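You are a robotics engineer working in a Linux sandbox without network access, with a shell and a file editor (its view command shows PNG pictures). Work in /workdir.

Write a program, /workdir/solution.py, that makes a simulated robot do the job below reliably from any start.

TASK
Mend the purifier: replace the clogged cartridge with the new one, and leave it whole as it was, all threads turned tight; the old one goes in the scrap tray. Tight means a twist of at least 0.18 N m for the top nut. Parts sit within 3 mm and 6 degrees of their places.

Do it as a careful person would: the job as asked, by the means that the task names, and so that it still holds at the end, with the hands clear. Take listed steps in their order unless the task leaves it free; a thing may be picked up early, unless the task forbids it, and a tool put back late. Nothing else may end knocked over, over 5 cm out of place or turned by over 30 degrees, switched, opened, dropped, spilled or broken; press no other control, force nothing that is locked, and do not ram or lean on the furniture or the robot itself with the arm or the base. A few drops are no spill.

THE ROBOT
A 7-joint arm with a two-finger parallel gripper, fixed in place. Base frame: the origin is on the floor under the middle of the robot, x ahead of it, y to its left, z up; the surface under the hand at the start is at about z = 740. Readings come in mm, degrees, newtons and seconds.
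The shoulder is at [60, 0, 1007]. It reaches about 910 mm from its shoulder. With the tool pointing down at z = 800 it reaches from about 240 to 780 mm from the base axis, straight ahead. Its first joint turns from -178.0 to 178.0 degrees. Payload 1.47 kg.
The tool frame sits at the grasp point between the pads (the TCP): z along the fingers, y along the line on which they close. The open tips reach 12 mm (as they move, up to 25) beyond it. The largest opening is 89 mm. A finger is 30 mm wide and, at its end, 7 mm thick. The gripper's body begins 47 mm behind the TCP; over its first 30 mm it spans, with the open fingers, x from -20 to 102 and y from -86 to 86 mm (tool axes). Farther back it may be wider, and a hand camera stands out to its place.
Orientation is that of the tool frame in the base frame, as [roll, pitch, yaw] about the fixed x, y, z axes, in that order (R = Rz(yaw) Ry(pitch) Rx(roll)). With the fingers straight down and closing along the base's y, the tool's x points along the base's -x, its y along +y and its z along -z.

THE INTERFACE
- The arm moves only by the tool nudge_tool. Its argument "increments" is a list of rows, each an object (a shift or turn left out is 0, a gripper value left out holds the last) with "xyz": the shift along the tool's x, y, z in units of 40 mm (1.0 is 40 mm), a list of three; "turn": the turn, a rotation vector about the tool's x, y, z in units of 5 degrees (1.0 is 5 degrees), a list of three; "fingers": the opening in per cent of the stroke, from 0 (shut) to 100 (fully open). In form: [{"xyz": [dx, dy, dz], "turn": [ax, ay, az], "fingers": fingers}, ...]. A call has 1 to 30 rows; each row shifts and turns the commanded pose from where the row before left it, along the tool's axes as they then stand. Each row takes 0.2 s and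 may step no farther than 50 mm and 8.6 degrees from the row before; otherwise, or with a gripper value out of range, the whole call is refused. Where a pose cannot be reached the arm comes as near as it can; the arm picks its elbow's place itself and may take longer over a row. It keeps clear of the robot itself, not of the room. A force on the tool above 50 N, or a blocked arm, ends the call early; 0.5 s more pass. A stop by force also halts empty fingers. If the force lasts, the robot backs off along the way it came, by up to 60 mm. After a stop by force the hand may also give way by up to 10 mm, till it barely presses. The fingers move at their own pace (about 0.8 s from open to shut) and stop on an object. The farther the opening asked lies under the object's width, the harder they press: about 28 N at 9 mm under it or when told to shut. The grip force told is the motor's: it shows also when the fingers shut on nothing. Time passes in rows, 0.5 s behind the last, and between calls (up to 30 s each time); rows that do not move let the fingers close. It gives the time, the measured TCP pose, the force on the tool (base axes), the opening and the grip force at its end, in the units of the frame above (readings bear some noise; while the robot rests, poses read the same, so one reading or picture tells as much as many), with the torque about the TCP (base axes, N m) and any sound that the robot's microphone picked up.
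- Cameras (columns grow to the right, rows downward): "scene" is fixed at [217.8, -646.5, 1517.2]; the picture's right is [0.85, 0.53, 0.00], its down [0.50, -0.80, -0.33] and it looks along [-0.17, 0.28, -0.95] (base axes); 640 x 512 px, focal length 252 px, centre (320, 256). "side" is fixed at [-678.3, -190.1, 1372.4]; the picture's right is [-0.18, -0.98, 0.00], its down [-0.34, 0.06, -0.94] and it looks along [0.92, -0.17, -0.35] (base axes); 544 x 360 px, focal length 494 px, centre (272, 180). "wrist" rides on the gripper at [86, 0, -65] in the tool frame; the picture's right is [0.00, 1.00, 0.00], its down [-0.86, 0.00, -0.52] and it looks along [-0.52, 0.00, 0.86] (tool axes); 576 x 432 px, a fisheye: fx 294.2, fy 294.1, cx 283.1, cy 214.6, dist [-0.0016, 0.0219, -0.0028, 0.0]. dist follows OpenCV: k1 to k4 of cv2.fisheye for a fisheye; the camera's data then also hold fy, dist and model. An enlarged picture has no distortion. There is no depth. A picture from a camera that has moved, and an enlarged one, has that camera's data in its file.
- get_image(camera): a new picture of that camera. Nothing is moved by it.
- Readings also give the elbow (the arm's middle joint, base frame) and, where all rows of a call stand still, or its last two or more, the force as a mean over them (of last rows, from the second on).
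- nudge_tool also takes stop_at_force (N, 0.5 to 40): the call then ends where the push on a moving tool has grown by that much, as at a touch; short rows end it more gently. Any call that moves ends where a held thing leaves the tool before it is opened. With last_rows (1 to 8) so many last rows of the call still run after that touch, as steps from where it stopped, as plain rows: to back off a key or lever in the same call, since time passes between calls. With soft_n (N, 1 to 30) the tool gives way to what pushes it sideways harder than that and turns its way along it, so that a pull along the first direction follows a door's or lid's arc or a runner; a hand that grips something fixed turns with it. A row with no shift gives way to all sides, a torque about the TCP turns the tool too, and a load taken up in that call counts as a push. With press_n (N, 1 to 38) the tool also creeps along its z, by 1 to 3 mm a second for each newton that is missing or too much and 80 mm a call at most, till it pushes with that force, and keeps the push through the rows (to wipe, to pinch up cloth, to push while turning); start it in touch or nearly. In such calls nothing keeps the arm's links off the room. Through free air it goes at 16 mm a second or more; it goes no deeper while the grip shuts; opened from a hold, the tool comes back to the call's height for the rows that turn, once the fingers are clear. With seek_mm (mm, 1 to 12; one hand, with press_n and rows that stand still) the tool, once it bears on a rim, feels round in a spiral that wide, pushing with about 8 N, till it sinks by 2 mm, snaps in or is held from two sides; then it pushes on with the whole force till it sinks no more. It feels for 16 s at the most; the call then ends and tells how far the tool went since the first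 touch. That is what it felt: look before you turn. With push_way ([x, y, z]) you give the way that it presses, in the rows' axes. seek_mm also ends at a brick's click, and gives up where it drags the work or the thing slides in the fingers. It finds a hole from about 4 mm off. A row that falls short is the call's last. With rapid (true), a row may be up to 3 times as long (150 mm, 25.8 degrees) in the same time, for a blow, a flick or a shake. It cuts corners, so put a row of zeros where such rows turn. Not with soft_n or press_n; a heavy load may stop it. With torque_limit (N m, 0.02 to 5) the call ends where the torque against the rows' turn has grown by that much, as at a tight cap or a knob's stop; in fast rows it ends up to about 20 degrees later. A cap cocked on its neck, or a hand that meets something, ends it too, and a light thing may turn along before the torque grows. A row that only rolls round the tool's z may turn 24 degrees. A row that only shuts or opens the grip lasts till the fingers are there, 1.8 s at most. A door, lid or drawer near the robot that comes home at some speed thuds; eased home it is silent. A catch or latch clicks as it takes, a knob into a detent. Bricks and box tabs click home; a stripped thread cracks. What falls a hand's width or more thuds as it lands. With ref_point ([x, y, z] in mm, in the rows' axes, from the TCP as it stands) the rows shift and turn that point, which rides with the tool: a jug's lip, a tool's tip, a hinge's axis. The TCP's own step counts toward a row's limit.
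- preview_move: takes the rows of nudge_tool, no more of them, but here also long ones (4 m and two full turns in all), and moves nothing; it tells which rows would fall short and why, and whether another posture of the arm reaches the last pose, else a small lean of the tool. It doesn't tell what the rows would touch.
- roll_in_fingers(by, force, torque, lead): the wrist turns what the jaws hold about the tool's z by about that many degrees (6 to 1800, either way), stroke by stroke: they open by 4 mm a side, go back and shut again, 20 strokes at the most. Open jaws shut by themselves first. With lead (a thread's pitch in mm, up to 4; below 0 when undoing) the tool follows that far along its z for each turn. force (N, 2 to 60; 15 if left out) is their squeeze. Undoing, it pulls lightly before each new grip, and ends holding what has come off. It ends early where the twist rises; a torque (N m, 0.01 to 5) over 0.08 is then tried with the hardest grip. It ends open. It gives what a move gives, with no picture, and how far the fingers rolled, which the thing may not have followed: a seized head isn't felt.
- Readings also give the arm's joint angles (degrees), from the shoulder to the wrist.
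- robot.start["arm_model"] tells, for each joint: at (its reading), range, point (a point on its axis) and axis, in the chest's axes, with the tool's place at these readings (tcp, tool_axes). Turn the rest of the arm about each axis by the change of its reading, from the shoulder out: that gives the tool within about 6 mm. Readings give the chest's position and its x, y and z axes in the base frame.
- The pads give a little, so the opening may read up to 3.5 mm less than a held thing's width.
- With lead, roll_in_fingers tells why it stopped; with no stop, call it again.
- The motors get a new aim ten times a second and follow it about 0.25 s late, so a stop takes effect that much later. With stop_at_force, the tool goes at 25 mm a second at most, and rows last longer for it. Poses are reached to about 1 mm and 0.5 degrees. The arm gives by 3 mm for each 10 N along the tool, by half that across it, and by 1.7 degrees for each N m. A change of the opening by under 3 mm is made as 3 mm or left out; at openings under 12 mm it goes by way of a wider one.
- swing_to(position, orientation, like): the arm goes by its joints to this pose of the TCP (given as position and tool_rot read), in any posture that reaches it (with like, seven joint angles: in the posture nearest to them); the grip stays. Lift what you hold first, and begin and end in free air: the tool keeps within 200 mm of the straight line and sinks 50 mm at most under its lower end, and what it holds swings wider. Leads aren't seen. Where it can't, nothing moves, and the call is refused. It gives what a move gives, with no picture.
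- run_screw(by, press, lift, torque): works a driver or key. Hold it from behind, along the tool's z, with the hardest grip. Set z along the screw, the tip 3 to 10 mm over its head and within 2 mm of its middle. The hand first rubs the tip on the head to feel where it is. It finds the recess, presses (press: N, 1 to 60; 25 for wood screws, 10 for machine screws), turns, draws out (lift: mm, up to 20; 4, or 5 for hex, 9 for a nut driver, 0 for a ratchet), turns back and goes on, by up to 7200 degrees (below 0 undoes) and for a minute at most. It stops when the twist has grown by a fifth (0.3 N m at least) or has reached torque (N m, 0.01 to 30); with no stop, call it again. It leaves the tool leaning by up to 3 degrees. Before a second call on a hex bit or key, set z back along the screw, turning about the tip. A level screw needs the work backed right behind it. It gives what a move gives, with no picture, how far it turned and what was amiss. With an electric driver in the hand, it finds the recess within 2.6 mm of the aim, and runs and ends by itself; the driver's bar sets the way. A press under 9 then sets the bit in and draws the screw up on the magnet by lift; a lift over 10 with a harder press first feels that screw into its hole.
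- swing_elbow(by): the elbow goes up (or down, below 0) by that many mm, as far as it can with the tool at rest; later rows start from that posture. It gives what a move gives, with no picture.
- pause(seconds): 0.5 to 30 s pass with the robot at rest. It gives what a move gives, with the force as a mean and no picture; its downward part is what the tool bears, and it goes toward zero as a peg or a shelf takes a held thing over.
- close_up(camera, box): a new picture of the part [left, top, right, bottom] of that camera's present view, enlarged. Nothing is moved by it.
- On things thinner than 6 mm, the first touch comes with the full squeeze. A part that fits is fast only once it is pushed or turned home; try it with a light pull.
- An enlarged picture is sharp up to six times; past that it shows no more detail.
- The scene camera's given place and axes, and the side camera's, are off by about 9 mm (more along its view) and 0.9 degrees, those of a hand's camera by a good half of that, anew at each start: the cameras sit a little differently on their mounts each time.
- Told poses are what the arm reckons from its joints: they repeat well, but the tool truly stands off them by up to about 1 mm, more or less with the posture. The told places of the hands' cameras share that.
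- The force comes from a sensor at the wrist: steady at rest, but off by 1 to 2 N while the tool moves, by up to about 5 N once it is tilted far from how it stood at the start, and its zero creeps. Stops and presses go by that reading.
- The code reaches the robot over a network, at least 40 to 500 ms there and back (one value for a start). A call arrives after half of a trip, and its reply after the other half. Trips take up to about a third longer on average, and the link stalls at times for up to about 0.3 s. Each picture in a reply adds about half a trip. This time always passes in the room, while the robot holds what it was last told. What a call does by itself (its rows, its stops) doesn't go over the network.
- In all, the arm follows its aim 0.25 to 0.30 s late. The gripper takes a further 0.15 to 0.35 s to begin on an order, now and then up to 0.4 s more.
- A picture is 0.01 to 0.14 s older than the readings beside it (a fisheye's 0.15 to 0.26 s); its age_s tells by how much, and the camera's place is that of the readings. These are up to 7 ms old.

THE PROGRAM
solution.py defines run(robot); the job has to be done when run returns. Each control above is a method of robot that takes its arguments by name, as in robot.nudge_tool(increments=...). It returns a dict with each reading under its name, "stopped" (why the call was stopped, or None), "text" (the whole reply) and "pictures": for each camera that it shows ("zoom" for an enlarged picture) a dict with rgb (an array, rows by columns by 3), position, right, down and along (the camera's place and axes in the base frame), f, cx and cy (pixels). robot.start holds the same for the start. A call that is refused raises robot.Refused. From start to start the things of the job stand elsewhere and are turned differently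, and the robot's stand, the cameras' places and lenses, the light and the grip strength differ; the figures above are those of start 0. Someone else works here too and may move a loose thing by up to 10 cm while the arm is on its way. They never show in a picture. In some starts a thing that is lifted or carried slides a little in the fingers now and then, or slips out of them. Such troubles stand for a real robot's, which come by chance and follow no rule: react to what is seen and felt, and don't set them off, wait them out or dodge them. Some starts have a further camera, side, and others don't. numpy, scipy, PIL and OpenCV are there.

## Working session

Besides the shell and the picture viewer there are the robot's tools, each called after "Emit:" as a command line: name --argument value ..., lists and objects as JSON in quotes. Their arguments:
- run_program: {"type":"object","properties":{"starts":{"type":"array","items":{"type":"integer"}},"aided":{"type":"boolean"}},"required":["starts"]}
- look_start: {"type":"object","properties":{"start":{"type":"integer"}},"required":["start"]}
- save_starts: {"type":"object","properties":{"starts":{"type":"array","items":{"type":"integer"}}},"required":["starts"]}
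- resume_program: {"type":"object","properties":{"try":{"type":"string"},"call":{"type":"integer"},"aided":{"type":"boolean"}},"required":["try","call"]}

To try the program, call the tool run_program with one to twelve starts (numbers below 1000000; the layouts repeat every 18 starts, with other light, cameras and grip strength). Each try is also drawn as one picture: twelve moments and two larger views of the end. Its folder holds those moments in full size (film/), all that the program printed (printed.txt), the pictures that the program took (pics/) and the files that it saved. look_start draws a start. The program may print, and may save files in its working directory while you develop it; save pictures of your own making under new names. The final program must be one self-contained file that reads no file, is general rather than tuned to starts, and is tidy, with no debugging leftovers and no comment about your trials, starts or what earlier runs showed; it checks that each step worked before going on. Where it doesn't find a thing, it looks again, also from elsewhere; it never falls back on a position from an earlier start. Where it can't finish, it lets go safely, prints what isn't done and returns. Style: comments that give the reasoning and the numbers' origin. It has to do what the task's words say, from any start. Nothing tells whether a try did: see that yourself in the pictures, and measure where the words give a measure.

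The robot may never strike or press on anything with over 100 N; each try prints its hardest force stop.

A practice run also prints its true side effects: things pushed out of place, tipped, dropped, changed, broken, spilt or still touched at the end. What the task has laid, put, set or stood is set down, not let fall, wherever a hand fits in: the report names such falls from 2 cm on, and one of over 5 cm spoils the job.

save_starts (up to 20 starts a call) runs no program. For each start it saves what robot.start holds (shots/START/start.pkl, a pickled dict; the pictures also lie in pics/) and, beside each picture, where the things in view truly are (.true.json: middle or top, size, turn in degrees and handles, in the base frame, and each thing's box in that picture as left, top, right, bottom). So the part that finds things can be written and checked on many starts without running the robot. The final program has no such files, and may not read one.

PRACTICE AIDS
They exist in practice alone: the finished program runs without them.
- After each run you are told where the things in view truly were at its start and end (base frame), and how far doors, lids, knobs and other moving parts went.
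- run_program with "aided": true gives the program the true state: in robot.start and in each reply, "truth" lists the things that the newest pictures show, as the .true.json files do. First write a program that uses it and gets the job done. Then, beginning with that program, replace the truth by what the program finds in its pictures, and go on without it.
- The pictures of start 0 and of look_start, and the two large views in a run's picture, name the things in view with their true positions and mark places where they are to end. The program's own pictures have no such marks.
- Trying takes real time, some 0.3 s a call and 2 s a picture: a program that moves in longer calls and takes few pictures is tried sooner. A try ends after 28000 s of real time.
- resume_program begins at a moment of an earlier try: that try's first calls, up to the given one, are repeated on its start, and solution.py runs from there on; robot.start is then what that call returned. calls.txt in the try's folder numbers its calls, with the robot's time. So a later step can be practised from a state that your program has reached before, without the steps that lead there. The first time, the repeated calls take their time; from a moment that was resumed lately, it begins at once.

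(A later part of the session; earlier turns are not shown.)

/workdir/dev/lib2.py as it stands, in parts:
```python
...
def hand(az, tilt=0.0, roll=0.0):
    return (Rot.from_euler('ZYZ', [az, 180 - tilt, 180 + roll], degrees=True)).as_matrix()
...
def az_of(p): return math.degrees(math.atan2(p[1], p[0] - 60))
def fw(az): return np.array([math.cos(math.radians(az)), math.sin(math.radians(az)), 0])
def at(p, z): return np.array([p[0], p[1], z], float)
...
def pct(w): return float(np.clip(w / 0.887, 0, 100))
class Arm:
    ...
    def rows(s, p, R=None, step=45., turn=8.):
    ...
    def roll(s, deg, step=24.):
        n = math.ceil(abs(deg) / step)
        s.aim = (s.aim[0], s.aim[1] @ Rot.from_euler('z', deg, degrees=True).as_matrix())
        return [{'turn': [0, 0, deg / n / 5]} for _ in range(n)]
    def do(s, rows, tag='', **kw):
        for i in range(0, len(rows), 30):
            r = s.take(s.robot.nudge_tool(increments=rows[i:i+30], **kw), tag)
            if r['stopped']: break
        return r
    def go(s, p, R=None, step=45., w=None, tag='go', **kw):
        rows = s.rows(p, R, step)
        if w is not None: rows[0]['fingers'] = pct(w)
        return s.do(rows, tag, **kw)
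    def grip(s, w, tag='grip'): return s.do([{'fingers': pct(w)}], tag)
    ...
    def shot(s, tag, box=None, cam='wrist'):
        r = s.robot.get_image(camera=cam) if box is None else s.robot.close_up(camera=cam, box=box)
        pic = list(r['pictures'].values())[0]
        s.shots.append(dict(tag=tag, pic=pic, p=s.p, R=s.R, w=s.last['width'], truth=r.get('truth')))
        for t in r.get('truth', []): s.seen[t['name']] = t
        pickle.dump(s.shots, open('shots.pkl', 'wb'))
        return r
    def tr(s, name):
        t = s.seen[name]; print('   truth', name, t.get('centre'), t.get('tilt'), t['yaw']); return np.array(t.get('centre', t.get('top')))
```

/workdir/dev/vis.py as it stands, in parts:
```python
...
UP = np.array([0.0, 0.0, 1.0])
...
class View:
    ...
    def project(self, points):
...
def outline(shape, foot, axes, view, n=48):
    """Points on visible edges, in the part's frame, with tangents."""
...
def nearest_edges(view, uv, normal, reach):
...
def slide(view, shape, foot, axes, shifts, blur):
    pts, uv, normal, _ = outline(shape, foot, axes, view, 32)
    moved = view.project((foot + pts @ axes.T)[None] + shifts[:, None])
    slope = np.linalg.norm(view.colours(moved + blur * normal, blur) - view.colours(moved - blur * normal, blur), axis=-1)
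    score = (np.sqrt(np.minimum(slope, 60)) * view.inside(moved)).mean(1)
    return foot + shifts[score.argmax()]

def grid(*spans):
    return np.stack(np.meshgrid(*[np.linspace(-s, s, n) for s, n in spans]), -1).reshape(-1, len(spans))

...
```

View /tmp/a.png

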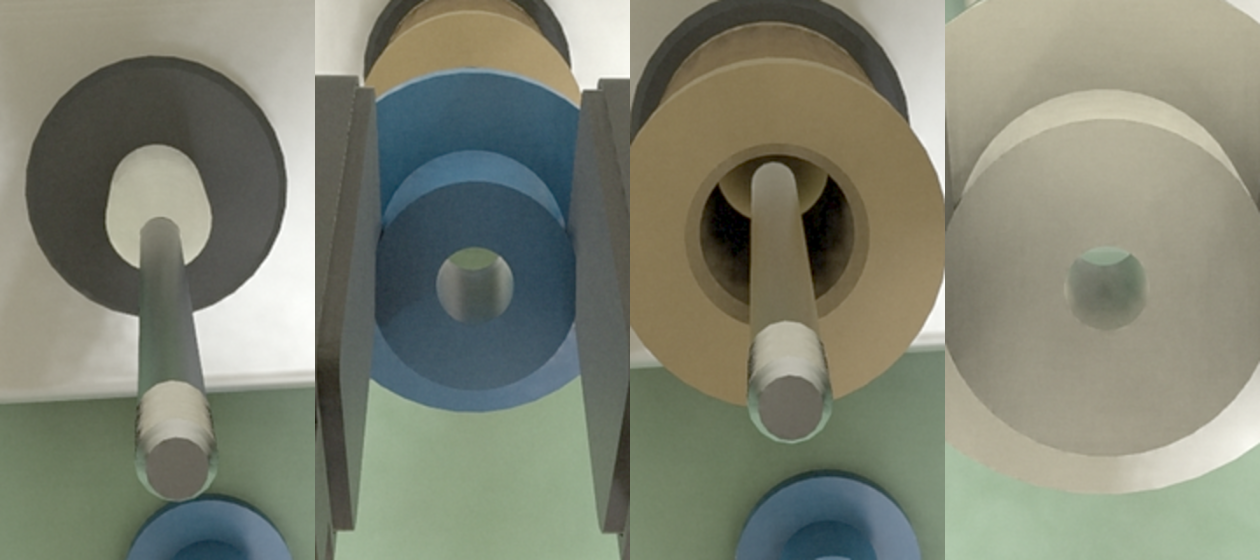

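```bash
cd /workdir; cat > dev/e7.py <<'E'
def run(robot):
    a = Arm(robot); a.shot('s')
    mount=np.array([-2.55,-1.37,2.83,0.12,0.14,-0.31]); I=np.eye(3)
    c = np.array([465.7, -464.7, 0]); az = az_of(c); f = fw(az); T = 30
    Z = [160, 170, 410, 420]; Y = [160, 110, 410, 360]
    SH = dict(c=dict(rims=[(24.9,76),(13.3,76),(11.3,74),(25,0)],solids=[]),
      p=dict(rims=[(24,4),(13,20),(4.65,20)],solids=[(13,4,20)]),
      h=dict(rims=[(36,110),(20,128),(4.9,128)],solids=[(20,110,128)]),
      n=dict(rims=[(17.6,19.2),(17.6,4)],walls=[(17.6,4,19.2)],solids=[(17.6,4,19.2)]))
    SH['c']['rims'].pop()
    def fit(tag,k,foot,box,free=3):
        r=a.shot(tag,box); v=View(r['pictures']['zoom'],mount,(a.p,a.R,a.last['width'])); sh=SH[k]
        f0=foot; foot=slide(v,sh,foot,I,grid((4,11),(4,11),(3,5)),2)
        for reach in (6,3,2):
            pts,uv,n,ids=outline(sh,foot,I,v,64); e,w=nearest_edges(v,uv,n,reach)
            foot=least_squares(lambda y:((v.project(y+pts)-e)*n).sum(1)*w,foot,loss='cauchy',f_scale=reach/3).x
        print('   fit',tag,np.round(foot,2),np.round(foot-f0,2)); return foot
    def settle(p,R):
        for i in range(3):
            if np.linalg.norm((a.p-p)[:2])<0.4 and i: break
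            a.aim=(a.p,a.R); a.do(a.rows(p,R)+[{}],'settle')
    def take(k,p,z,w,up,az,T=30):
        a.go(at(p, 740+z + 45), hand(az, T), w=w + 16); foot=fit(k+' above',k,at(p,740),Y)
        a.aim=(a.p,a.R); a.go(at(foot, 740+z), hand(az,T), step=12, stop_at_force=6); a.grip(0)
        a.go(at(foot, up+z))
    def insert(k,z,seat,w,name):
        R=hand(az,T)
        a.go(at(c-90*f, 918+z), R); a.shot(k+' rod',[200,60,370,230])
        foot=fit(k+' held',k,a.p-z*UP,Z); off=a.p-foot
        settle(at(c,917)+off,R)
        a.go(at(c,seat-3)+off,step=10,stop_at_force=6,tag='insert'); print('   foot z',(a.p-off)[2])
        a.shot(k+' in',Z); a.tr(name)
        a.do([{'fingers': pct(w + 16)}] + a.rows(at(c, 965))); a.shot(k+' done',Y); a.tr(name)
    insert('c',82,780,50,'new cartridge')
    p=np.array([375.5,-387.3,0]); a.go(at(p,965)); take('p',p,35,26,918,az_of(p)); insert('p',35,856,26,'pressure plate')
    p=np.array([534.5,-161,0]); a.go(at(p,965),hand(az_of(p),T)); take('h',p,140,40,918,az_of(p)); insert('h',140,772,40,'filter housing')
    p=np.array([471,-287,0]); a.go(at(p,965),hand(az_of(p))); take('n',p,26.5,36,918,az_of(p),0)
    a.go(at(c-40*f, 945), hand(az)); a.shot('n rod',[200,60,370,230]); foot=fit('n held','n',a.p-26.5*UP,Z); off=a.p-foot
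    a.do(a.rows(at(c,915)+off)+a.roll(-150)); settle(at(c,915)+off[2]*UP,a.aim[1])
    a.go(at(c,900)+off[2]*UP,step=2,stop_at_force=4,tag='land'); print('   foot z',(a.p-off)[2]); a.shot('landed',Z); a.tr('top nut')
    for i in range(6):
        a.do(a.rows(a.aim[0] - 1.0*UP) + a.roll(300) + a.rows(a.aim[0] - 1.04*UP), 'turn', torque_limit=0.15)
        a.shot('screw', Z); a.tr('top nut')
        if a.last['stopped']: return
        a.do([{'fingers': pct(46)}] + a.rows(a.aim[0] + 1.0*UP) + a.roll(-300)+[{'fingers':0}], 'back')
E
cat dev/lib2.py dev/vis.py dev/e7.py > solution.py
```

```text
(no output)
```

Emit:
resume_program --try "007_start0" --call 123 --aided true

```text
start 0: the program ran to its end; ended at 311 s after 72 calls; force stops 0; side effects: purifier nut is still touched; picture: runs/008_start0/film.png
truly, at the start (base frame, mm): new cartridge middle [208.0, -639.0, 778.0], turned 14.0 degrees; pressure plate middle [465.0, -465.0, 866.0], turned -135.0 degrees; filter housing middle [465.0, -465.0, 836.0], turned -135.0 degrees; top nut middle [465.0, -465.0, 910.0], turned -135.0 degrees; clogged cartridge middle [465.0, -465.0, 818.0], turned -135.0 degrees; scrap tray top [670.0, -260.0, 744.0], turned -135.0 degrees
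truly, at the end (base frame, mm): new cartridge middle [466.0, -466.0, 818.0], turned 42.0 degrees; pressure plate middle [465.0, -466.0, 866.0], turned -135.0 degrees; filter housing middle [465.0, -466.0, 836.0], turned -136.0 degrees; top nut middle [465.0, -465.0, 911.0], turned 107.0 degrees; clogged cartridge middle [671.0, -261.0, 782.0], turned -109.0 degrees; scrap tray top [670.0, -260.0, 744.0], turned -135.0 degrees; purifier base middle [437.0, -508.0, 825.0], turned -135.0 degrees; leaflet middle [672.0, -640.0, 873.0], turned -152.0 degrees; scrap tray middle [670.0, -260.0, 752.0], turned -135.0 degrees
.6 -0.7  4.7] e=[ 0.  -0.2 -0.1] F=[-1.0, -0.3, 0.1] Mz=-0.05 w=35.5 g=28.1 J=[-37, 31, -17, 81, 9, 69, -155] stopped in row 7: the force on the tool changed by as much as was asked; the commanded pose now lies on the row's line, as far along as the tool got
   foot z 904.7058418787063
   truth top nut [465.0, -465.0, 917.0] 0 107.0
[turn] 258.7/119 p=[465.3, -465.3, 933.0] d=[0.2 0.1 0.8] e=[-0.1  0.1 -0.2] F=[-1.5, -2.9, 1.0] Mz=-0.02 w=35.5 g=27.4 J=[-7, 49, -66, 78, 45, 80, 126] 
   truth top nut [465.0, -465.0, 916.0] 0 167.0
[back] 264.5/125 p=[465.1, -464.4, 933.4] d=[0.  1.  0.2] e=[-0.1  0.3  0.2] F=[-0.9, 0.3, -0.1] Mz=-0.02 w=35.5 g=27.9 J=[-38, 31, -14, 81, 8, 69, -155] 
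[turn] 268.1/132 p=[464.4, -465.0, 932.5] d=[-0.7  0.4  1.4] e=[-0.2  0.1 -0.3] F=[-2.6, -0.7, 1.7] Mz=-0.05 w=35.5 g=28.3 J=[-7, 49, -66, 79, 44, 80, 127] 
   truth top nut [465.0, -465.0, 915.0] 0 -134.0
[back] 273.6/137 p=[465.0, -464.7, 932.4] d=[-0.1  0.7  0.3] e=[-0.2  0.2  0.3] F=[-2.1, -0.3, 0.0] Mz=-0.05 w=35.5 g=27.4 J=[-37, 31, -16, 81, 9, 68, -155] 
[turn] 277.3/145 p=[464.6, -465.2, 931.3] d=[-0.5  0.2  1.2] e=[-0.1  0.3  0. ] F=[-2.9, -0.8, 1.5] Mz=-0.02 w=35.5 g=28.0 J=[-7, 49, -66, 79, 44, 80, 126] 
   truth top nut [465.0, -465.0, 914.0] 0 -73.0
[back] 283.0/152 p=[465.0, -464.4, 931.4] d=[-0.1  1.   0.3] e=[-0.2  0.2  0.2] F=[-1.6, 0.5, 0.0] Mz=-0.04 w=35.5 g=28.3 J=[-38, 31, -15, 82, 8, 68, -155] 
[turn] 286.7/160 p=[464.5, -465.0, 930.7] d=[-0.6  0.4  1.7] e=[-0.   0.3  0. ] F=[-2.6, -0.4, 2.0] Mz=-0.05 w=35.5 g=28.3 J=[-8, 49, -65, 79, 44, 80, 126] 
   truth top nut [465.0, -465.0, 913.0] 0 -13.0
[back] 292.2/166 p=[465.0, -464.7, 930.6] d=[-0.1  0.7  0.6] e=[-0.1  0.2  0.1] F=[-2.8, 0.6, 0.4] Mz=-0.04 w=35.5 g=27.9 J=[-38, 31, -15, 82, 8, 68, -155] 
[turn] 295.8/174 p=[464.7, -465.0, 929.7] d=[-0.4  0.4  1.7] e=[-0.1  0.1 -0.2] F=[-2.3, -1.2, 1.6] Mz=-0.01 w=35.5 g=27.4 J=[-7, 49, -66, 79, 45, 80, 126] 
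   truth top nut [465.0, -465.0, 912.0] 0 47.0
[back] 301.6/181 p=[465.1, -464.5, 929.5] d=[0.  0.9 0.5] e=[-0.   0.2  0.3] F=[-1.9, 0.4, 0.2] Mz=-0.02 w=35.5 g=28.0 J=[-38, 31, -15, 82, 8, 68, -155] 
[turn] 305.2/190 p=[464.6, -465.1, 928.4] d=[-0.5  0.3  1.4] e=[-0.   0.3 -0.2] F=[-2.2, -1.1, 1.7] Mz=-0.01 w=35.5 g=28.3 J=[-7, 49, -66, 79, 45, 80, 126] 
   truth top nut [465.0, -465.0, 911.0] 0 106.0
[back] 311.0/198 p=[465.1, -464.6, 927.9] d=[ 0.   0.8 -0.1] e=[-0.1  0.1  0.2] F=[-1.0, 0.2, 0.1] Mz=-0.01 w=35.5 g=27.9 J=[-37, 31, -16, 82, 9, 68, -155]
```

```bash
cd /workdir; cat runs/008*/printed.txt | sed 's/ e=\[[^]]*\]//; s/ J=\[[^]]*\]//; s/stopped in row.*/STOP/' | grep -E "fit|foot|truth|insert|land" | head -32
```

```text
   fit c held [ 406.27 -396.04  917.28] [0.17 0.86 0.28]
[insert] 190.5/15 p=[465.9, -466.0, 862.1] d=[ 0.4 -0.4  3.4] F=[-1.4, 2.3, 3.2] Mz=-0.04 w=49.6 g=27.4 
   foot z 780.3801885127485
   truth new cartridge [466.0, -466.0, 818.0] 0 42.0
   truth new cartridge [466.0, -466.0, 818.0] 0 42.0
   fit p above [ 375.45 -386.57  738.39] [-0.05  0.73 -1.61]
   fit p held [ 409.03 -396.87  917.06] [ 2.13  0.43 -1.24]
[insert] 210.5/46 p=[463.6, -465.2, 890.6] d=[ 0.  -0.1  1.4] F=[-0.8, 0.9, 2.1] Mz=-0.01 w=26.0 g=27.6 
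   foot z 854.3649649872182
   truth pressure plate [465.0, -466.0, 866.0] 0 -135.0
   truth pressure plate [465.0, -466.0, 866.0] 0 -135.0
   fit h above [ 534.14 -159.99  739.3 ] [-0.36  1.01 -0.7 ]
   fit h held [ 407.03 -397.04  915.97] [ 0.23  1.06 -0.13]
[insert] 232.5/78 p=[465.3, -466.2, 911.5] d=[-0.2 -0.4  2.4] F=[-0.8, 0.8, 1.6] Mz=-0.02 w=40.0 g=27.5 
   foot z 771.3723162824735
   truth filter housing [465.0, -466.0, 836.0] 0 -136.0
   truth filter housing [465.0, -466.0, 836.0] 0 -136.0
   fit n above [ 471.42 -286.1   739.12] [ 0.42  0.9  -0.88]
   fit n held [ 437.64 -431.1   915.61] [-0.96  2.3  -2.99]
[land] 254.9/110 p=[465.1, -465.4, 934.2] d=[-0.6 -0.7  4.7] F=[-1.0, -0.3, 0.1] Mz=-0.05 w=35.5 g=28.1 STOP
   foot z 904.7058418787063
   truth top nut [465.0, -465.0, 917.0] 0 107.0
   truth top nut [465.0, -465.0, 916.0] 0 167.0
   truth top nut [465.0, -465.0, 915.0] 0 -134.0
   truth top nut [465.0, -465.0, 914.0] 0 -73.0
   truth top nut [465.0, -465.0, 913.0] 0 -13.0
   truth top nut [465.0, -465.0, 912.0] 0 47.0
   truth top nut [465.0, -465.0, 911.0] 0 106.0
```

```bash
cd /workdir; cat > dev/e8.py <<'E'
def run(robot):
    a = Arm(robot); m0=a.last['moment'][2]
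    a.do(a.roll(150)+a.rows(a.aim[0]-.6*UP),'t',torque_limit=0.15)
    for i in range(14):
        a.do(a.roll(12,6)+[{}],'t')
        if abs(a.last['moment'][2]-m0)>0.22: break
    a.shot('x',[160,170,410,420]); a.tr('top nut')
    for i in range(3): a.do(a.roll(1.5)+[{}],'t')
    a.take(robot.pause(seconds=1),'p')
    a.grip(46); a.shot('x',[160,170,410,420]); a.tr('top nut')
    a.do(a.roll(-100))
    a.take(robot.roll_in_fingers(by=60, lead=1.25, torque=0.3), 'roll');a.shot('x',[160,170,410,420]); a.tr('top nut')
    a.go(a.aim[0]+40*UP)
E
cat dev/lib2.py dev/vis.py dev/e8.py > solution.py; tail -1 runs/008*/calls.txt
```

```text
195 311.0 s nudge_tool
```

Emit:
resume_program --try "008_start0" --call 195 --aided true

```text
start 0: the program ran to its end; ended at 355 s after 26 calls; force stops 0; side effects: none; picture: runs/009_start0/film.png
truly, at the start (base frame, mm): new cartridge middle [208.0, -639.0, 778.0], turned 14.0 degrees; pressure plate middle [465.0, -465.0, 866.0], turned -135.0 degrees; filter housing middle [465.0, -465.0, 836.0], turned -135.0 degrees; top nut middle [465.0, -465.0, 910.0], turned -135.0 degrees; clogged cartridge middle [465.0, -465.0, 818.0], turned -135.0 degrees; scrap tray top [670.0, -260.0, 744.0], turned -135.0 degrees
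truly, at the end (base frame, mm): new cartridge middle [466.0, -466.0, 818.0], turned 42.0 degrees; pressure plate middle [465.0, -466.0, 866.0], turned -135.0 degrees; filter housing middle [465.0, -466.0, 836.0], turned -136.0 degrees; top nut middle [465.0, -465.0, 910.0], turned 87.0 degrees; clogged cartridge middle [671.0, -261.0, 782.0], turned -109.0 degrees; scrap tray top [670.0, -260.0, 744.0], turned -135.0 degrees; purifier base middle [437.0, -508.0, 825.0], turned -135.0 degrees; leaflet middle [672.0, -640.0, 873.0], turned -152.0 degrees; scrap tray middle [670.0, -260.0, 752.0], turned -135.0 degrees
4.6, -465.4, 927.2] d=[-0.4 -0.7 -0.1] e=[-0.3 -0.2 -0.4] F=[-1.1, -2.4, -0.4] Mz=-0.02 w=35.5 g=28.0 J=[-10, 44, -57, 81, 37, 75, 76] 
[t] 324.5/44 p=[464.6, -465.4, 927.1] d=[-0.4 -0.7 -0.2] e=[-0.4  0.  -0.2] F=[-2.9, -0.3, -0.4] Mz=-0.01 w=35.5 g=28.4 J=[-9, 45, -60, 80, 39, 76, 86] 
[t] 325.8/48 p=[464.6, -465.3, 927.1] d=[-0.4 -0.6 -0.2] e=[-0.2  0.1 -0.2] F=[-3.8, 0.5, -0.3] Mz=-0.01 w=35.5 g=27.7 J=[-9, 46, -62, 80, 41, 77, 98] 
[t] 327.0/52 p=[464.6, -465.0, 927.3] d=[-0.4 -0.3  0. ] e=[-0.2  0.2 -0.3] F=[-3.4, 0.3, -0.3] Mz=-0.01 w=35.5 g=27.9 J=[-8, 47, -63, 80, 42, 78, 109] 
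[t] 328.3/55 p=[464.5, -464.9, 927.2] d=[-0.5 -0.2 -0.1] e=[-0.3  0.1 -0.2] F=[-2.8, -0.7, -0.3] Mz=0.0 w=35.5 g=27.7 J=[-7, 48, -65, 80, 43, 78, 121] 
[t] 329.5/59 p=[464.6, -464.8, 927.2] d=[-0.4 -0.1 -0.1] e=[-0.3  0.2 -0. ] F=[-3.2, -0.3, -0.4] Mz=0.0 w=35.5 g=27.7 J=[-7, 49, -66, 80, 45, 79, 132] 
[t] 330.8/62 p=[464.6, -464.7, 927.2] d=[-0.4  0.  -0.1] e=[-0.3  0.1 -0.3] F=[-3.0, -1.3, -0.3] Mz=0.0 w=35.5 g=27.6 J=[-6, 51, -69, 80, 47, 80, 143] 
   truth top nut [465.0, -465.0, 910.0] 0 149.0
[t] 332.0/67 p=[464.7, -464.7, 927.2] d=[-0.3  0.  -0.1] e=[-0.2  0.2 -0.4] F=[-2.8, -1.0, 0.0] Mz=0.0 w=35.5 g=27.9 J=[-6, 51, -69, 79, 48, 81, 145] 
[t] 333.1/71 p=[464.7, -464.7, 927.2] d=[-0.3  0.  -0.1] e=[-0.2  0.2 -0.1] F=[-3.0, -1.2, -0.1] Mz=-0.01 w=35.5 g=27.8 J=[-6, 52, -69, 79, 48, 81, 146] 
[t] 334.1/74 p=[464.7, -464.6, 927.2] d=[-0.3  0.1 -0.1] e=[-0.3  0.3 -0.2] F=[-2.9, -1.6, -0.2] Mz=0.0 w=35.5 g=28.0 J=[-6, 52, -70, 79, 48, 81, 147] 
[p] 335.7/79 p=[464.7, -464.6, 927.2] d=[-0.3  0.1 -0.1] e=[-0.3  0.2 -0.2] F=[-3.1, -1.2, -0.4] Mz=0.0 w=35.5 g=28.3 J=[-6, 52, -70, 79, 48, 81, 147] 
[grip] 337.0/82 p=[466.0, -464.0, 927.7] d=[1.  0.7 0.4] e=[ 0.  -0.2 -0.2] F=[-0.2, 0.2, -0.4] Mz=-0.03 w=45.6 g=0.2 J=[-6, 51, -69, 79, 48, 81, 147] 
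   truth top nut [465.0, -465.0, 910.0] 0 144.0
[] 338.8/85 p=[466.4, -463.8, 928.0] d=[1.4 0.9 0.7] e=[0.2 0.1 0.2] F=[0.0, 0.5, -0.4] Mz=-0.03 w=45.6 g=0.0 J=[-12, 43, -54, 80, 35, 75, 53] 
[roll] 353.8/113 p=[465.1, -465.3, 928.0] d=[ 0.1 -0.6  0.7] e=[  0.2   0.2 -15.5] F=[0.0, 0.2, -0.3] Mz=-0.03 w=54.1 g=0.0 J=[-12, 43, -54, 80, 35, 75, 69] the twist at the wrist rose to the torque asked for
      fingers rolled: 41.0 | strokes: 2
   truth top nut [465.0, -465.0, 910.0] 0 87.0
[go] 354.8/116 p=[465.3, -464.9, 967.9] d=[ 0.2  0.4 -0.1] e=[-0.1 -0.1 -0. ] F=[0.5, 0.2, -0.8] Mz=-0.03 w=54.1 g=0.0 J=[-13, 41, -55, 75, 33, 80, 70]
```

```bash
cd /workdir; cat runs/009*/printed.txt | sed 's/ d=\[[^]]*\]//; s/ w=.*J=/ J=/' | head -8
```

```text
[t] 313.3/8 p=[465.5, -465.8, 927.4] e=[ 0.   0.2 -0.5] F=[-0.1, -3.6, -0.1] Mz=-0.02 J=[-20, 37, -41, 80, 25, 71, -14] 
[t] 314.5/12 p=[465.4, -465.9, 927.4] e=[ 0.1  0.  -0.4] F=[0.0, -2.9, -0.1] Mz=0.0 J=[-19, 38, -43, 80, 26, 72, -2] 
[t] 315.8/16 p=[465.2, -465.9, 927.4] e=[ 0.  -0.1 -0.7] F=[0.1, -3.4, 0.0] Mz=0.0 J=[-18, 38, -45, 81, 27, 72, 9] 
[t] 317.0/20 p=[465.0, -465.9, 927.3] e=[ 0.  -0.3 -0.6] F=[0.0, -3.2, -0.3] Mz=-0.01 J=[-16, 40, -48, 81, 30, 73, 19] 
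[t] 318.3/24 p=[465.0, -465.8, 927.3] e=[-0.1 -0.3 -0.2] F=[-0.9, -2.2, -0.1] Mz=-0.01 J=[-14, 40, -50, 81, 31, 73, 30] 
[t] 319.5/28 p=[464.9, -465.7, 927.3] e=[-0.1 -0.4 -0.5] F=[0.0, -2.8, -0.1] Mz=0.0 J=[-13, 41, -52, 81, 33, 73, 42] 
[t] 320.8/32 p=[464.8, -465.7, 927.2] e=[-0.2 -0.3 -0.4] F=[-1.0, -2.5, -0.2] Mz=0.0 J=[-12, 42, -54, 81, 34, 74, 53] 
[t] 322.0/36 p=[464.7, -465.6, 927.2] e=[-0.3 -0.2 -0.4] F=[-0.8, -2.2, -0.3] Mz=0.0 J=[-12, 43, -55, 81, 35, 74, 64] 
```

```bash
cd /workdir; cat > dev/e8.py <<'E'
def run(robot):
    a = Arm(robot); m0=a.last['moment'][2]
    a.do(a.roll(270)+a.rows(a.aim[0]-1*UP),'t',torque_limit=0.15)
    a.do([{'fingers': pct(46)}] + a.roll(-200)+[{'fingers':0}], 'back')
    def y(): a.shot('x',[160,170,410,420]); a.tr('top nut')
    y()
    a.do(a.roll(150,6),'slow',torque_limit=0.08); y()
    for i in range(12):
        r=a.do(a.roll(3)+[{}],'t'); print(r['moment'])
        if abs(a.last['moment'][2]-m0)>0.34: break
    y()
    print(a.take(robot.pause(seconds=1),'p')['moment'])
    a.grip(46); y()
    a.grip(0)
    r=a.do(a.roll(12,1),'again',torque_limit=0.25);print(r['moment']); y()
    a.grip(46)
E
cat dev/lib2.py dev/vis.py dev/e8.py > solution.py; sed -i 's/ p={r\[.position.\]} d={d} e={e}/ ez={e[2]}/; s/ w={r\[.width.\]} g=.*J=\S* for v in r\[.joint angles.\]\]}//' solution.py; grep -n 'tag}\]' solution.py
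```

```text
27:        print(f"[{tag}] {r['time_s']}/{time.time()-s.t0:.0f} ez={e[2]} F={r['ft_force']} Mz={r['moment'][2]} {r['stopped'] or ''}")
```

Emit:
resume_program --try "008_start0" --call 195 --aided true

```text
start 0: the program ran to its end; ended at 340 s after 21 calls; force stops 0; side effects: none; picture: runs/010_start0/film.png
truly, at the start (base frame, mm): new cartridge middle [208.0, -639.0, 778.0], turned 14.0 degrees; pressure plate middle [465.0, -465.0, 866.0], turned -135.0 degrees; filter housing middle [465.0, -465.0, 836.0], turned -135.0 degrees; top nut middle [465.0, -465.0, 910.0], turned -135.0 degrees; clogged cartridge middle [465.0, -465.0, 818.0], turned -135.0 degrees; scrap tray top [670.0, -260.0, 744.0], turned -135.0 degrees
truly, at the end (base frame, mm): new cartridge middle [466.0, -466.0, 818.0], turned 42.0 degrees; pressure plate middle [465.0, -466.0, 866.0], turned -135.0 degrees; filter housing middle [465.0, -466.0, 836.0], turned -136.0 degrees; top nut middle [465.0, -465.0, 910.0], turned 83.0 degrees; clogged cartridge middle [671.0, -261.0, 782.0], turned -109.0 degrees; scrap tray top [670.0, -260.0, 744.0], turned -135.0 degrees; purifier base middle [437.0, -508.0, 825.0], turned -135.0 degrees; leaflet middle [672.0, -640.0, 873.0], turned -152.0 degrees; scrap tray middle [670.0, -260.0, 752.0], turned -135.0 degrees
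[t] 314.3/14 ez=-0.3 F=[-2.0, -1.8, 0.0] Mz=0.0 
[back] 318.8/23 ez=0.1 F=[1.2, -1.7, -0.3] Mz=-0.03 
   truth top nut [465.0, -465.0, 910.0] 0 -164.0
[slow] 323.9/42 ez=60.2 F=[0.0, 1.4, 0.7] Mz=-0.08 stopped in row 16: the torque grew by the amount asked; the commanded pose is now the measured one
   truth top nut [465.0, -465.0, 910.0] 0 106.0
[t] 325.1/47 ez=0.3 F=[-1.2, 1.8, 0.9] Mz=0.02 
[-0.02, -0.08, 0.02]
[t] 326.2/50 ez=-0.0 F=[-0.4, 0.0, -0.3] Mz=0.09 
[0.0, -0.1, 0.09]
[t] 327.2/52 ez=0.4 F=[-0.4, 0.1, -0.2] Mz=0.11 
[0.01, -0.09, 0.11]
[t] 328.3/55 ez=0.5 F=[-0.3, -0.8, -0.2] Mz=0.08 
[-0.16, -0.25, 0.08]
[t] 329.3/58 ez=0.4 F=[-0.7, -0.2, 0.4] Mz=0.1 
[0.15, 0.05, 0.1]
[t] 330.4/60 ez=0.3 F=[-1.0, -0.4, -0.2] Mz=-0.01 
[0.03, -0.59, -0.01]
[t] 331.4/64 ez=0.4 F=[0.0, 2.0, 0.9] Mz=0.26 
[-0.15, 0.43, 0.26]
[t] 332.5/67 ez=0.6 F=[0.4, -1.7, -0.1] Mz=0.36 
[0.07, -0.31, 0.36]
   truth top nut [465.0, -465.0, 910.0] 0 83.0
[p] 334.3/73 ez=0.3 F=[-2.1, 1.1, -0.1] Mz=-0.18 
[-0.13, -0.47, -0.18]
[grip] 335.6/76 ez=0.2 F=[-0.1, 0.3, -0.1] Mz=-0.03 
   truth top nut [465.0, -465.0, 910.0] 0 83.0
[grip] 337.2/80 ez=0.3 F=[-1.4, 2.3, 1.3] Mz=-0.22 
[again] 338.3/83 ez=11.7 F=[-1.1, 2.5, 1.5] Mz=-0.23 stopped in row 3: the torque grew by the amount asked; the commanded pose is now the measured one
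[-0.19, 0.19, -0.23]
   truth top nut [465.0, -465.0, 910.0] 0 83.0
[grip] 339.7/87 ez=0.5 F=[-0.3, 0.4, -0.2] Mz=-0.03
```

```bash
cd /workdir; cat > dev/e8.py <<'E'
def run(robot):
    a = Arm(robot); m0=a.last['moment'][2]
    a.do(a.roll(270)+a.rows(a.aim[0]-1*UP),'t',torque_limit=0.15)
    a.do([{'fingers': pct(46)}] + a.roll(-200), 'back')
    def y(): a.shot('x',[160,170,410,420]); a.tr('top nut')
    for T in (0.1,0.18,0.25,0.32,0.4,0.5,0.65,0.8):
        r=a.take(robot.roll_in_fingers(by=180, lead=1.25, torque=T), f'roll {T}'); y()
        if 'crack' in r['text']: break
E
cat dev/lib2.py dev/vis.py dev/e8.py > solution.py; sed -i 's/ p={r\[.position.\]} d={d} e={e}/ ez={e[2]}/; s/ w={r\[.width.\]} g=.*J=\S* for v in r\[.joint angles.\]\]}//' solution.py
```

```text
(no output)
```

Emit:
resume_program --try "008_start0" --call 195 --aided true

```text
start 0: the program ran to its end; ended at 421 s after 18 calls; force stops 0; side effects: none; picture: runs/011_start0/film.png
truly, at the start (base frame, mm): new cartridge middle [208.0, -639.0, 778.0], turned 14.0 degrees; pressure plate middle [465.0, -465.0, 866.0], turned -135.0 degrees; filter housing middle [465.0, -465.0, 836.0], turned -135.0 degrees; top nut middle [465.0, -465.0, 910.0], turned -135.0 degrees; clogged cartridge middle [465.0, -465.0, 818.0], turned -135.0 degrees; scrap tray top [670.0, -260.0, 744.0], turned -135.0 degrees
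truly, at the end (base frame, mm): new cartridge middle [466.0, -466.0, 818.0], turned 41.0 degrees; pressure plate middle [465.0, -466.0, 866.0], turned -135.0 degrees; filter housing middle [465.0, -466.0, 836.0], turned -136.0 degrees; top nut middle [465.0, -465.0, 910.0], turned 69.0 degrees; clogged cartridge middle [671.0, -261.0, 782.0], turned -109.0 degrees; scrap tray top [670.0, -260.0, 744.0], turned -135.0 degrees; purifier base middle [437.0, -508.0, 825.0], turned -136.0 degrees; leaflet middle [672.0, -640.0, 873.0], turned -152.0 degrees; scrap tray middle [670.0, -260.0, 752.0], turned -135.0 degrees
[t] 314.3/11 ez=-0.3 F=[-1.7, -2.1, -0.1] Mz=-0.04 
[back] 317.3/14 ez=0.2 F=[0.0, 0.5, 0.0] Mz=-0.02 
[roll 0.1] 332.8/40 ez=-37.3 F=[-0.1, 0.5, -0.2] Mz=-0.02 the twist at the wrist rose to the torque asked for
      fingers rolled: 86.0 | strokes: 3
   truth top nut [465.0, -465.0, 910.0] 0 99.0
[roll 0.18] 345.6/60 ez=-4.7 F=[0.0, 0.1, -0.3] Mz=-0.03 the twist at the wrist rose to the torque asked for
      fingers rolled: 1.0 | strokes: 2
   truth top nut [465.0, -465.0, 910.0] 0 93.0
[roll 0.25] 358.6/83 ez=-2.9 F=[-0.1, 0.1, -0.3] Mz=-0.03 the twist at the wrist rose to the torque asked for
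      fingers rolled: 1.0 | strokes: 2
   truth top nut [465.0, -465.0, 910.0] 0 89.0
[roll 0.32] 372.1/110 ez=-4.9 F=[0.2, 0.0, -0.3] Mz=-0.03 the twist at the wrist rose to the torque asked for
      fingers rolled: 1.0 | strokes: 2
   truth top nut [465.0, -465.0, 910.0] 0 85.0
[roll 0.4] 385.0/133 ez=-0.8 F=[0.2, 0.3, -0.1] Mz=-0.03 the twist at the wrist rose to the torque asked for
      fingers rolled: 1.0 | strokes: 2
   truth top nut [465.0, -465.0, 910.0] 0 84.0
[roll 0.5] 398.4/162 ez=-10.7 F=[0.0, 0.1, 0.0] Mz=-0.03 the twist at the wrist rose to the torque asked for
      fingers rolled: 7.0 | strokes: 2
   truth top nut [465.0, -465.0, 910.0] 0 73.0
[roll 0.65] 411.0/186 ez=-5.6 F=[0.1, -0.1, -0.2] Mz=-0.03 the twist at the wrist rose to the torque asked for
      fingers rolled: 1.0 | strokes: 2
   truth top nut [465.0, -465.0, 910.0] 0 72.0
[roll 0.8] 421.2/206 ez=-179.9 F=[0.0, 0.0, -0.1] Mz=-0.02 
      fingers rolled: 180.0 | strokes: 2
   truth top nut [465.0, -465.0, 910.0] 0 69.0
```

```bash
cd /workdir; ls; ls dev runs; cat dev/lib2.py; cat dev/kin.py
```

```text
dev
pics
runs
shots
solution.py
start0
summ.py
dev:
cal.py
e1.py
e2.py
e3.py
e4.py
e5.py
e6.py
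e7.py
e8.py
geo.py
kin.py
lib.py
lib2.py
m.py
ms.py
vis.py

runs:
002_start0
003_start0
004_start0
005_start0
006_start0
006_start1
007_start0
008_start0
009_start0
010_start0
011_start0
import math, pickle, time
import numpy as np
import cv2
from scipy.spatial.transform import Rotation as Rot
UP = np.array([0, 0, 1.])
def rot_of(r): return Rot.from_euler('xyz', r['tool_rot'], degrees=True).as_matrix()
def hand(az, tilt=0.0, roll=0.0):
    return (Rot.from_euler('ZYZ', [az, 180 - tilt, 180 + roll], degrees=True)).as_matrix()
def eul(R): return [float(v) for v in Rot.from_matrix(R).as_euler('xyz', degrees=True)]
def az_of(p): return math.degrees(math.atan2(p[1], p[0] - 60))
def fw(az): return np.array([math.cos(math.radians(az)), math.sin(math.radians(az)), 0])
def at(p, z): return np.array([p[0], p[1], z], float)
def truth(r, name):
    for t in r.get('truth', []):
        if t['name'] == name: return t
def pct(w): return float(np.clip(w / 0.887, 0, 100))
class Arm:
    def __init__(s, robot):
        s.robot = robot; s.last = robot.start; s.aim = (s.p, s.R); s.shots = []; s.t0 = time.time(); s.seen = {}
    @property
    def p(s): return np.array(s.last['position'], float)
    @property
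    def R(s): return rot_of(s.last)
    def take(s, r, tag=''):
        s.last = r
        d = np.round(s.p - s.aim[0], 1); e = np.round(Rot.from_matrix(s.R @ s.aim[1].T).as_rotvec(degrees=True), 1)
        print(f"[{tag}] {r['time_s']}/{time.time()-s.t0:.0f} p={r['position']} d={d} e={e} F={r['ft_force']} Mz={r['moment'][2]} w={r['width']} g={r['finger_force']} J={[round(v) for v in r['joint angles']]} {r['stopped'] or ''}")
        known=('time_s','position','tool_rot','ft_force','moment','width','finger_force','joint angles','elbow','chest','joints allow','mean force','stopped')
        ex=[l for l in r['text'].split('\n') if not l.startswith(known)]
        if ex: print('     ', ' | '.join(ex)[:400])
        if r['stopped'] or 'out of reach' in r['text']: s.aim = (s.p, s.R)
        return r
    def rows(s, p, R=None, step=45., turn=8.):
        p0, R0 = s.aim
        if R is None: R = R0
        p = np.array(p, float); d = p - p0
        rv = Rot.from_matrix(R0.T @ R).as_rotvec(degrees=True)
        n = max(1, math.ceil(np.linalg.norm(d) / step), math.ceil(np.linalg.norm(rv) / turn))
        out = []; Rc = R0
        for i in range(n):
            out.append({'xyz': [float(v) for v in Rc.T @ d / n / 40], 'turn': [float(v) for v in rv / n / 5]})
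            Rc = Rc @ Rot.from_rotvec(rv / n, degrees=True).as_matrix()
        s.aim = (p, R)
        return out
    def roll(s, deg, step=24.):
        n = math.ceil(abs(deg) / step)
        s.aim = (s.aim[0], s.aim[1] @ Rot.from_euler('z', deg, degrees=True).as_matrix())
        return [{'turn': [0, 0, deg / n / 5]} for _ in range(n)]
    def do(s, rows, tag='', **kw):
        for i in range(0, len(rows), 30):
            r = s.take(s.robot.nudge_tool(increments=rows[i:i+30], **kw), tag)
            if r['stopped']: break
        return r
    def go(s, p, R=None, step=45., w=None, tag='go', **kw):
        rows = s.rows(p, R, step)
        if w is not None: rows[0]['fingers'] = pct(w)
        return s.do(rows, tag, **kw)
    def grip(s, w, tag='grip'): return s.do([{'fingers': pct(w)}], tag)
    def swing(s, K, p, R):
        q, e = K.ik(np.array(p, float), R, [az_of(p), 10, 0, 70, 0, 60, 0])
        s.aim = (np.array(p, float), R)
        return s.take(s.robot.swing_to(position=[float(v) for v in p], orientation=eul(R), like=[float(v) for v in q]), 'swing')
    def shot(s, tag, box=None, cam='wrist'):
        r = s.robot.get_image(camera=cam) if box is None else s.robot.close_up(camera=cam, box=box)
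        pic = list(r['pictures'].values())[0]
        s.shots.append(dict(tag=tag, pic=pic, p=s.p, R=s.R, w=s.last['width'], truth=r.get('truth')))
        for t in r.get('truth', []): s.seen[t['name']] = t
        pickle.dump(s.shots, open('shots.pkl', 'wb'))
        return r
    def tr(s, name):
        t = s.seen[name]; print('   truth', name, t.get('centre'), t.get('tilt'), t['yaw']); return np.array(t.get('centre', t.get('top')))
class Kin:
    def __init__(s, start):
        m = start['arm_model']
        s.q0 = np.array(m['at'], float); s.lim = np.array(m['range'], float)
        s.pt = np.array(m['point'], float); s.ax = np.array(m['axis'], float)
        s.ax /= np.linalg.norm(s.ax, axis=1)[:, None]
        s.tcp = np.array(m['tcp'], float); s.Rt = np.array(m['tool_axes'], float).T
        s.o = np.array(start['chest position'], float)
    def fk(s, q):
        R = np.eye(3); t = s.o.copy(); P = []; A = []
        for i in range(7):
            P.append(R @ s.pt[i] + t); A.append(R @ s.ax[i])
            Q = cv2.Rodrigues(A[i] * math.radians(q[i] - s.q0[i]))[0]
            R = Q @ R; t = Q @ (t - P[i]) + P[i]
        return R @ s.tcp + t, R @ s.Rt, np.array(P), np.array(A)
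    def ik(s, p, R, seed, pull=0.0):
        q = np.array(seed, float)
        for it in range(80):
            p1, R1, P, A = s.fk(q)
            e = np.r_[p - p1, 300 * cv2.Rodrigues(R @ R1.T)[0].ravel()]
            if np.linalg.norm(e) < 0.05: break
            J = np.r_[np.cross(A, p1 - P).T, 300 * A.T]
            J[:, 2] *= 0.3
            dq = J.T @ np.linalg.solve(J @ J.T + 100 * np.eye(6), e)
            dq[2] *= 0.3
            dq = np.degrees(dq); dq *= min(1, 15 / np.abs(dq).max())
            q = np.clip(q + dq, s.lim[:, 0], s.lim[:, 1])
        return q, np.linalg.norm(e)
```

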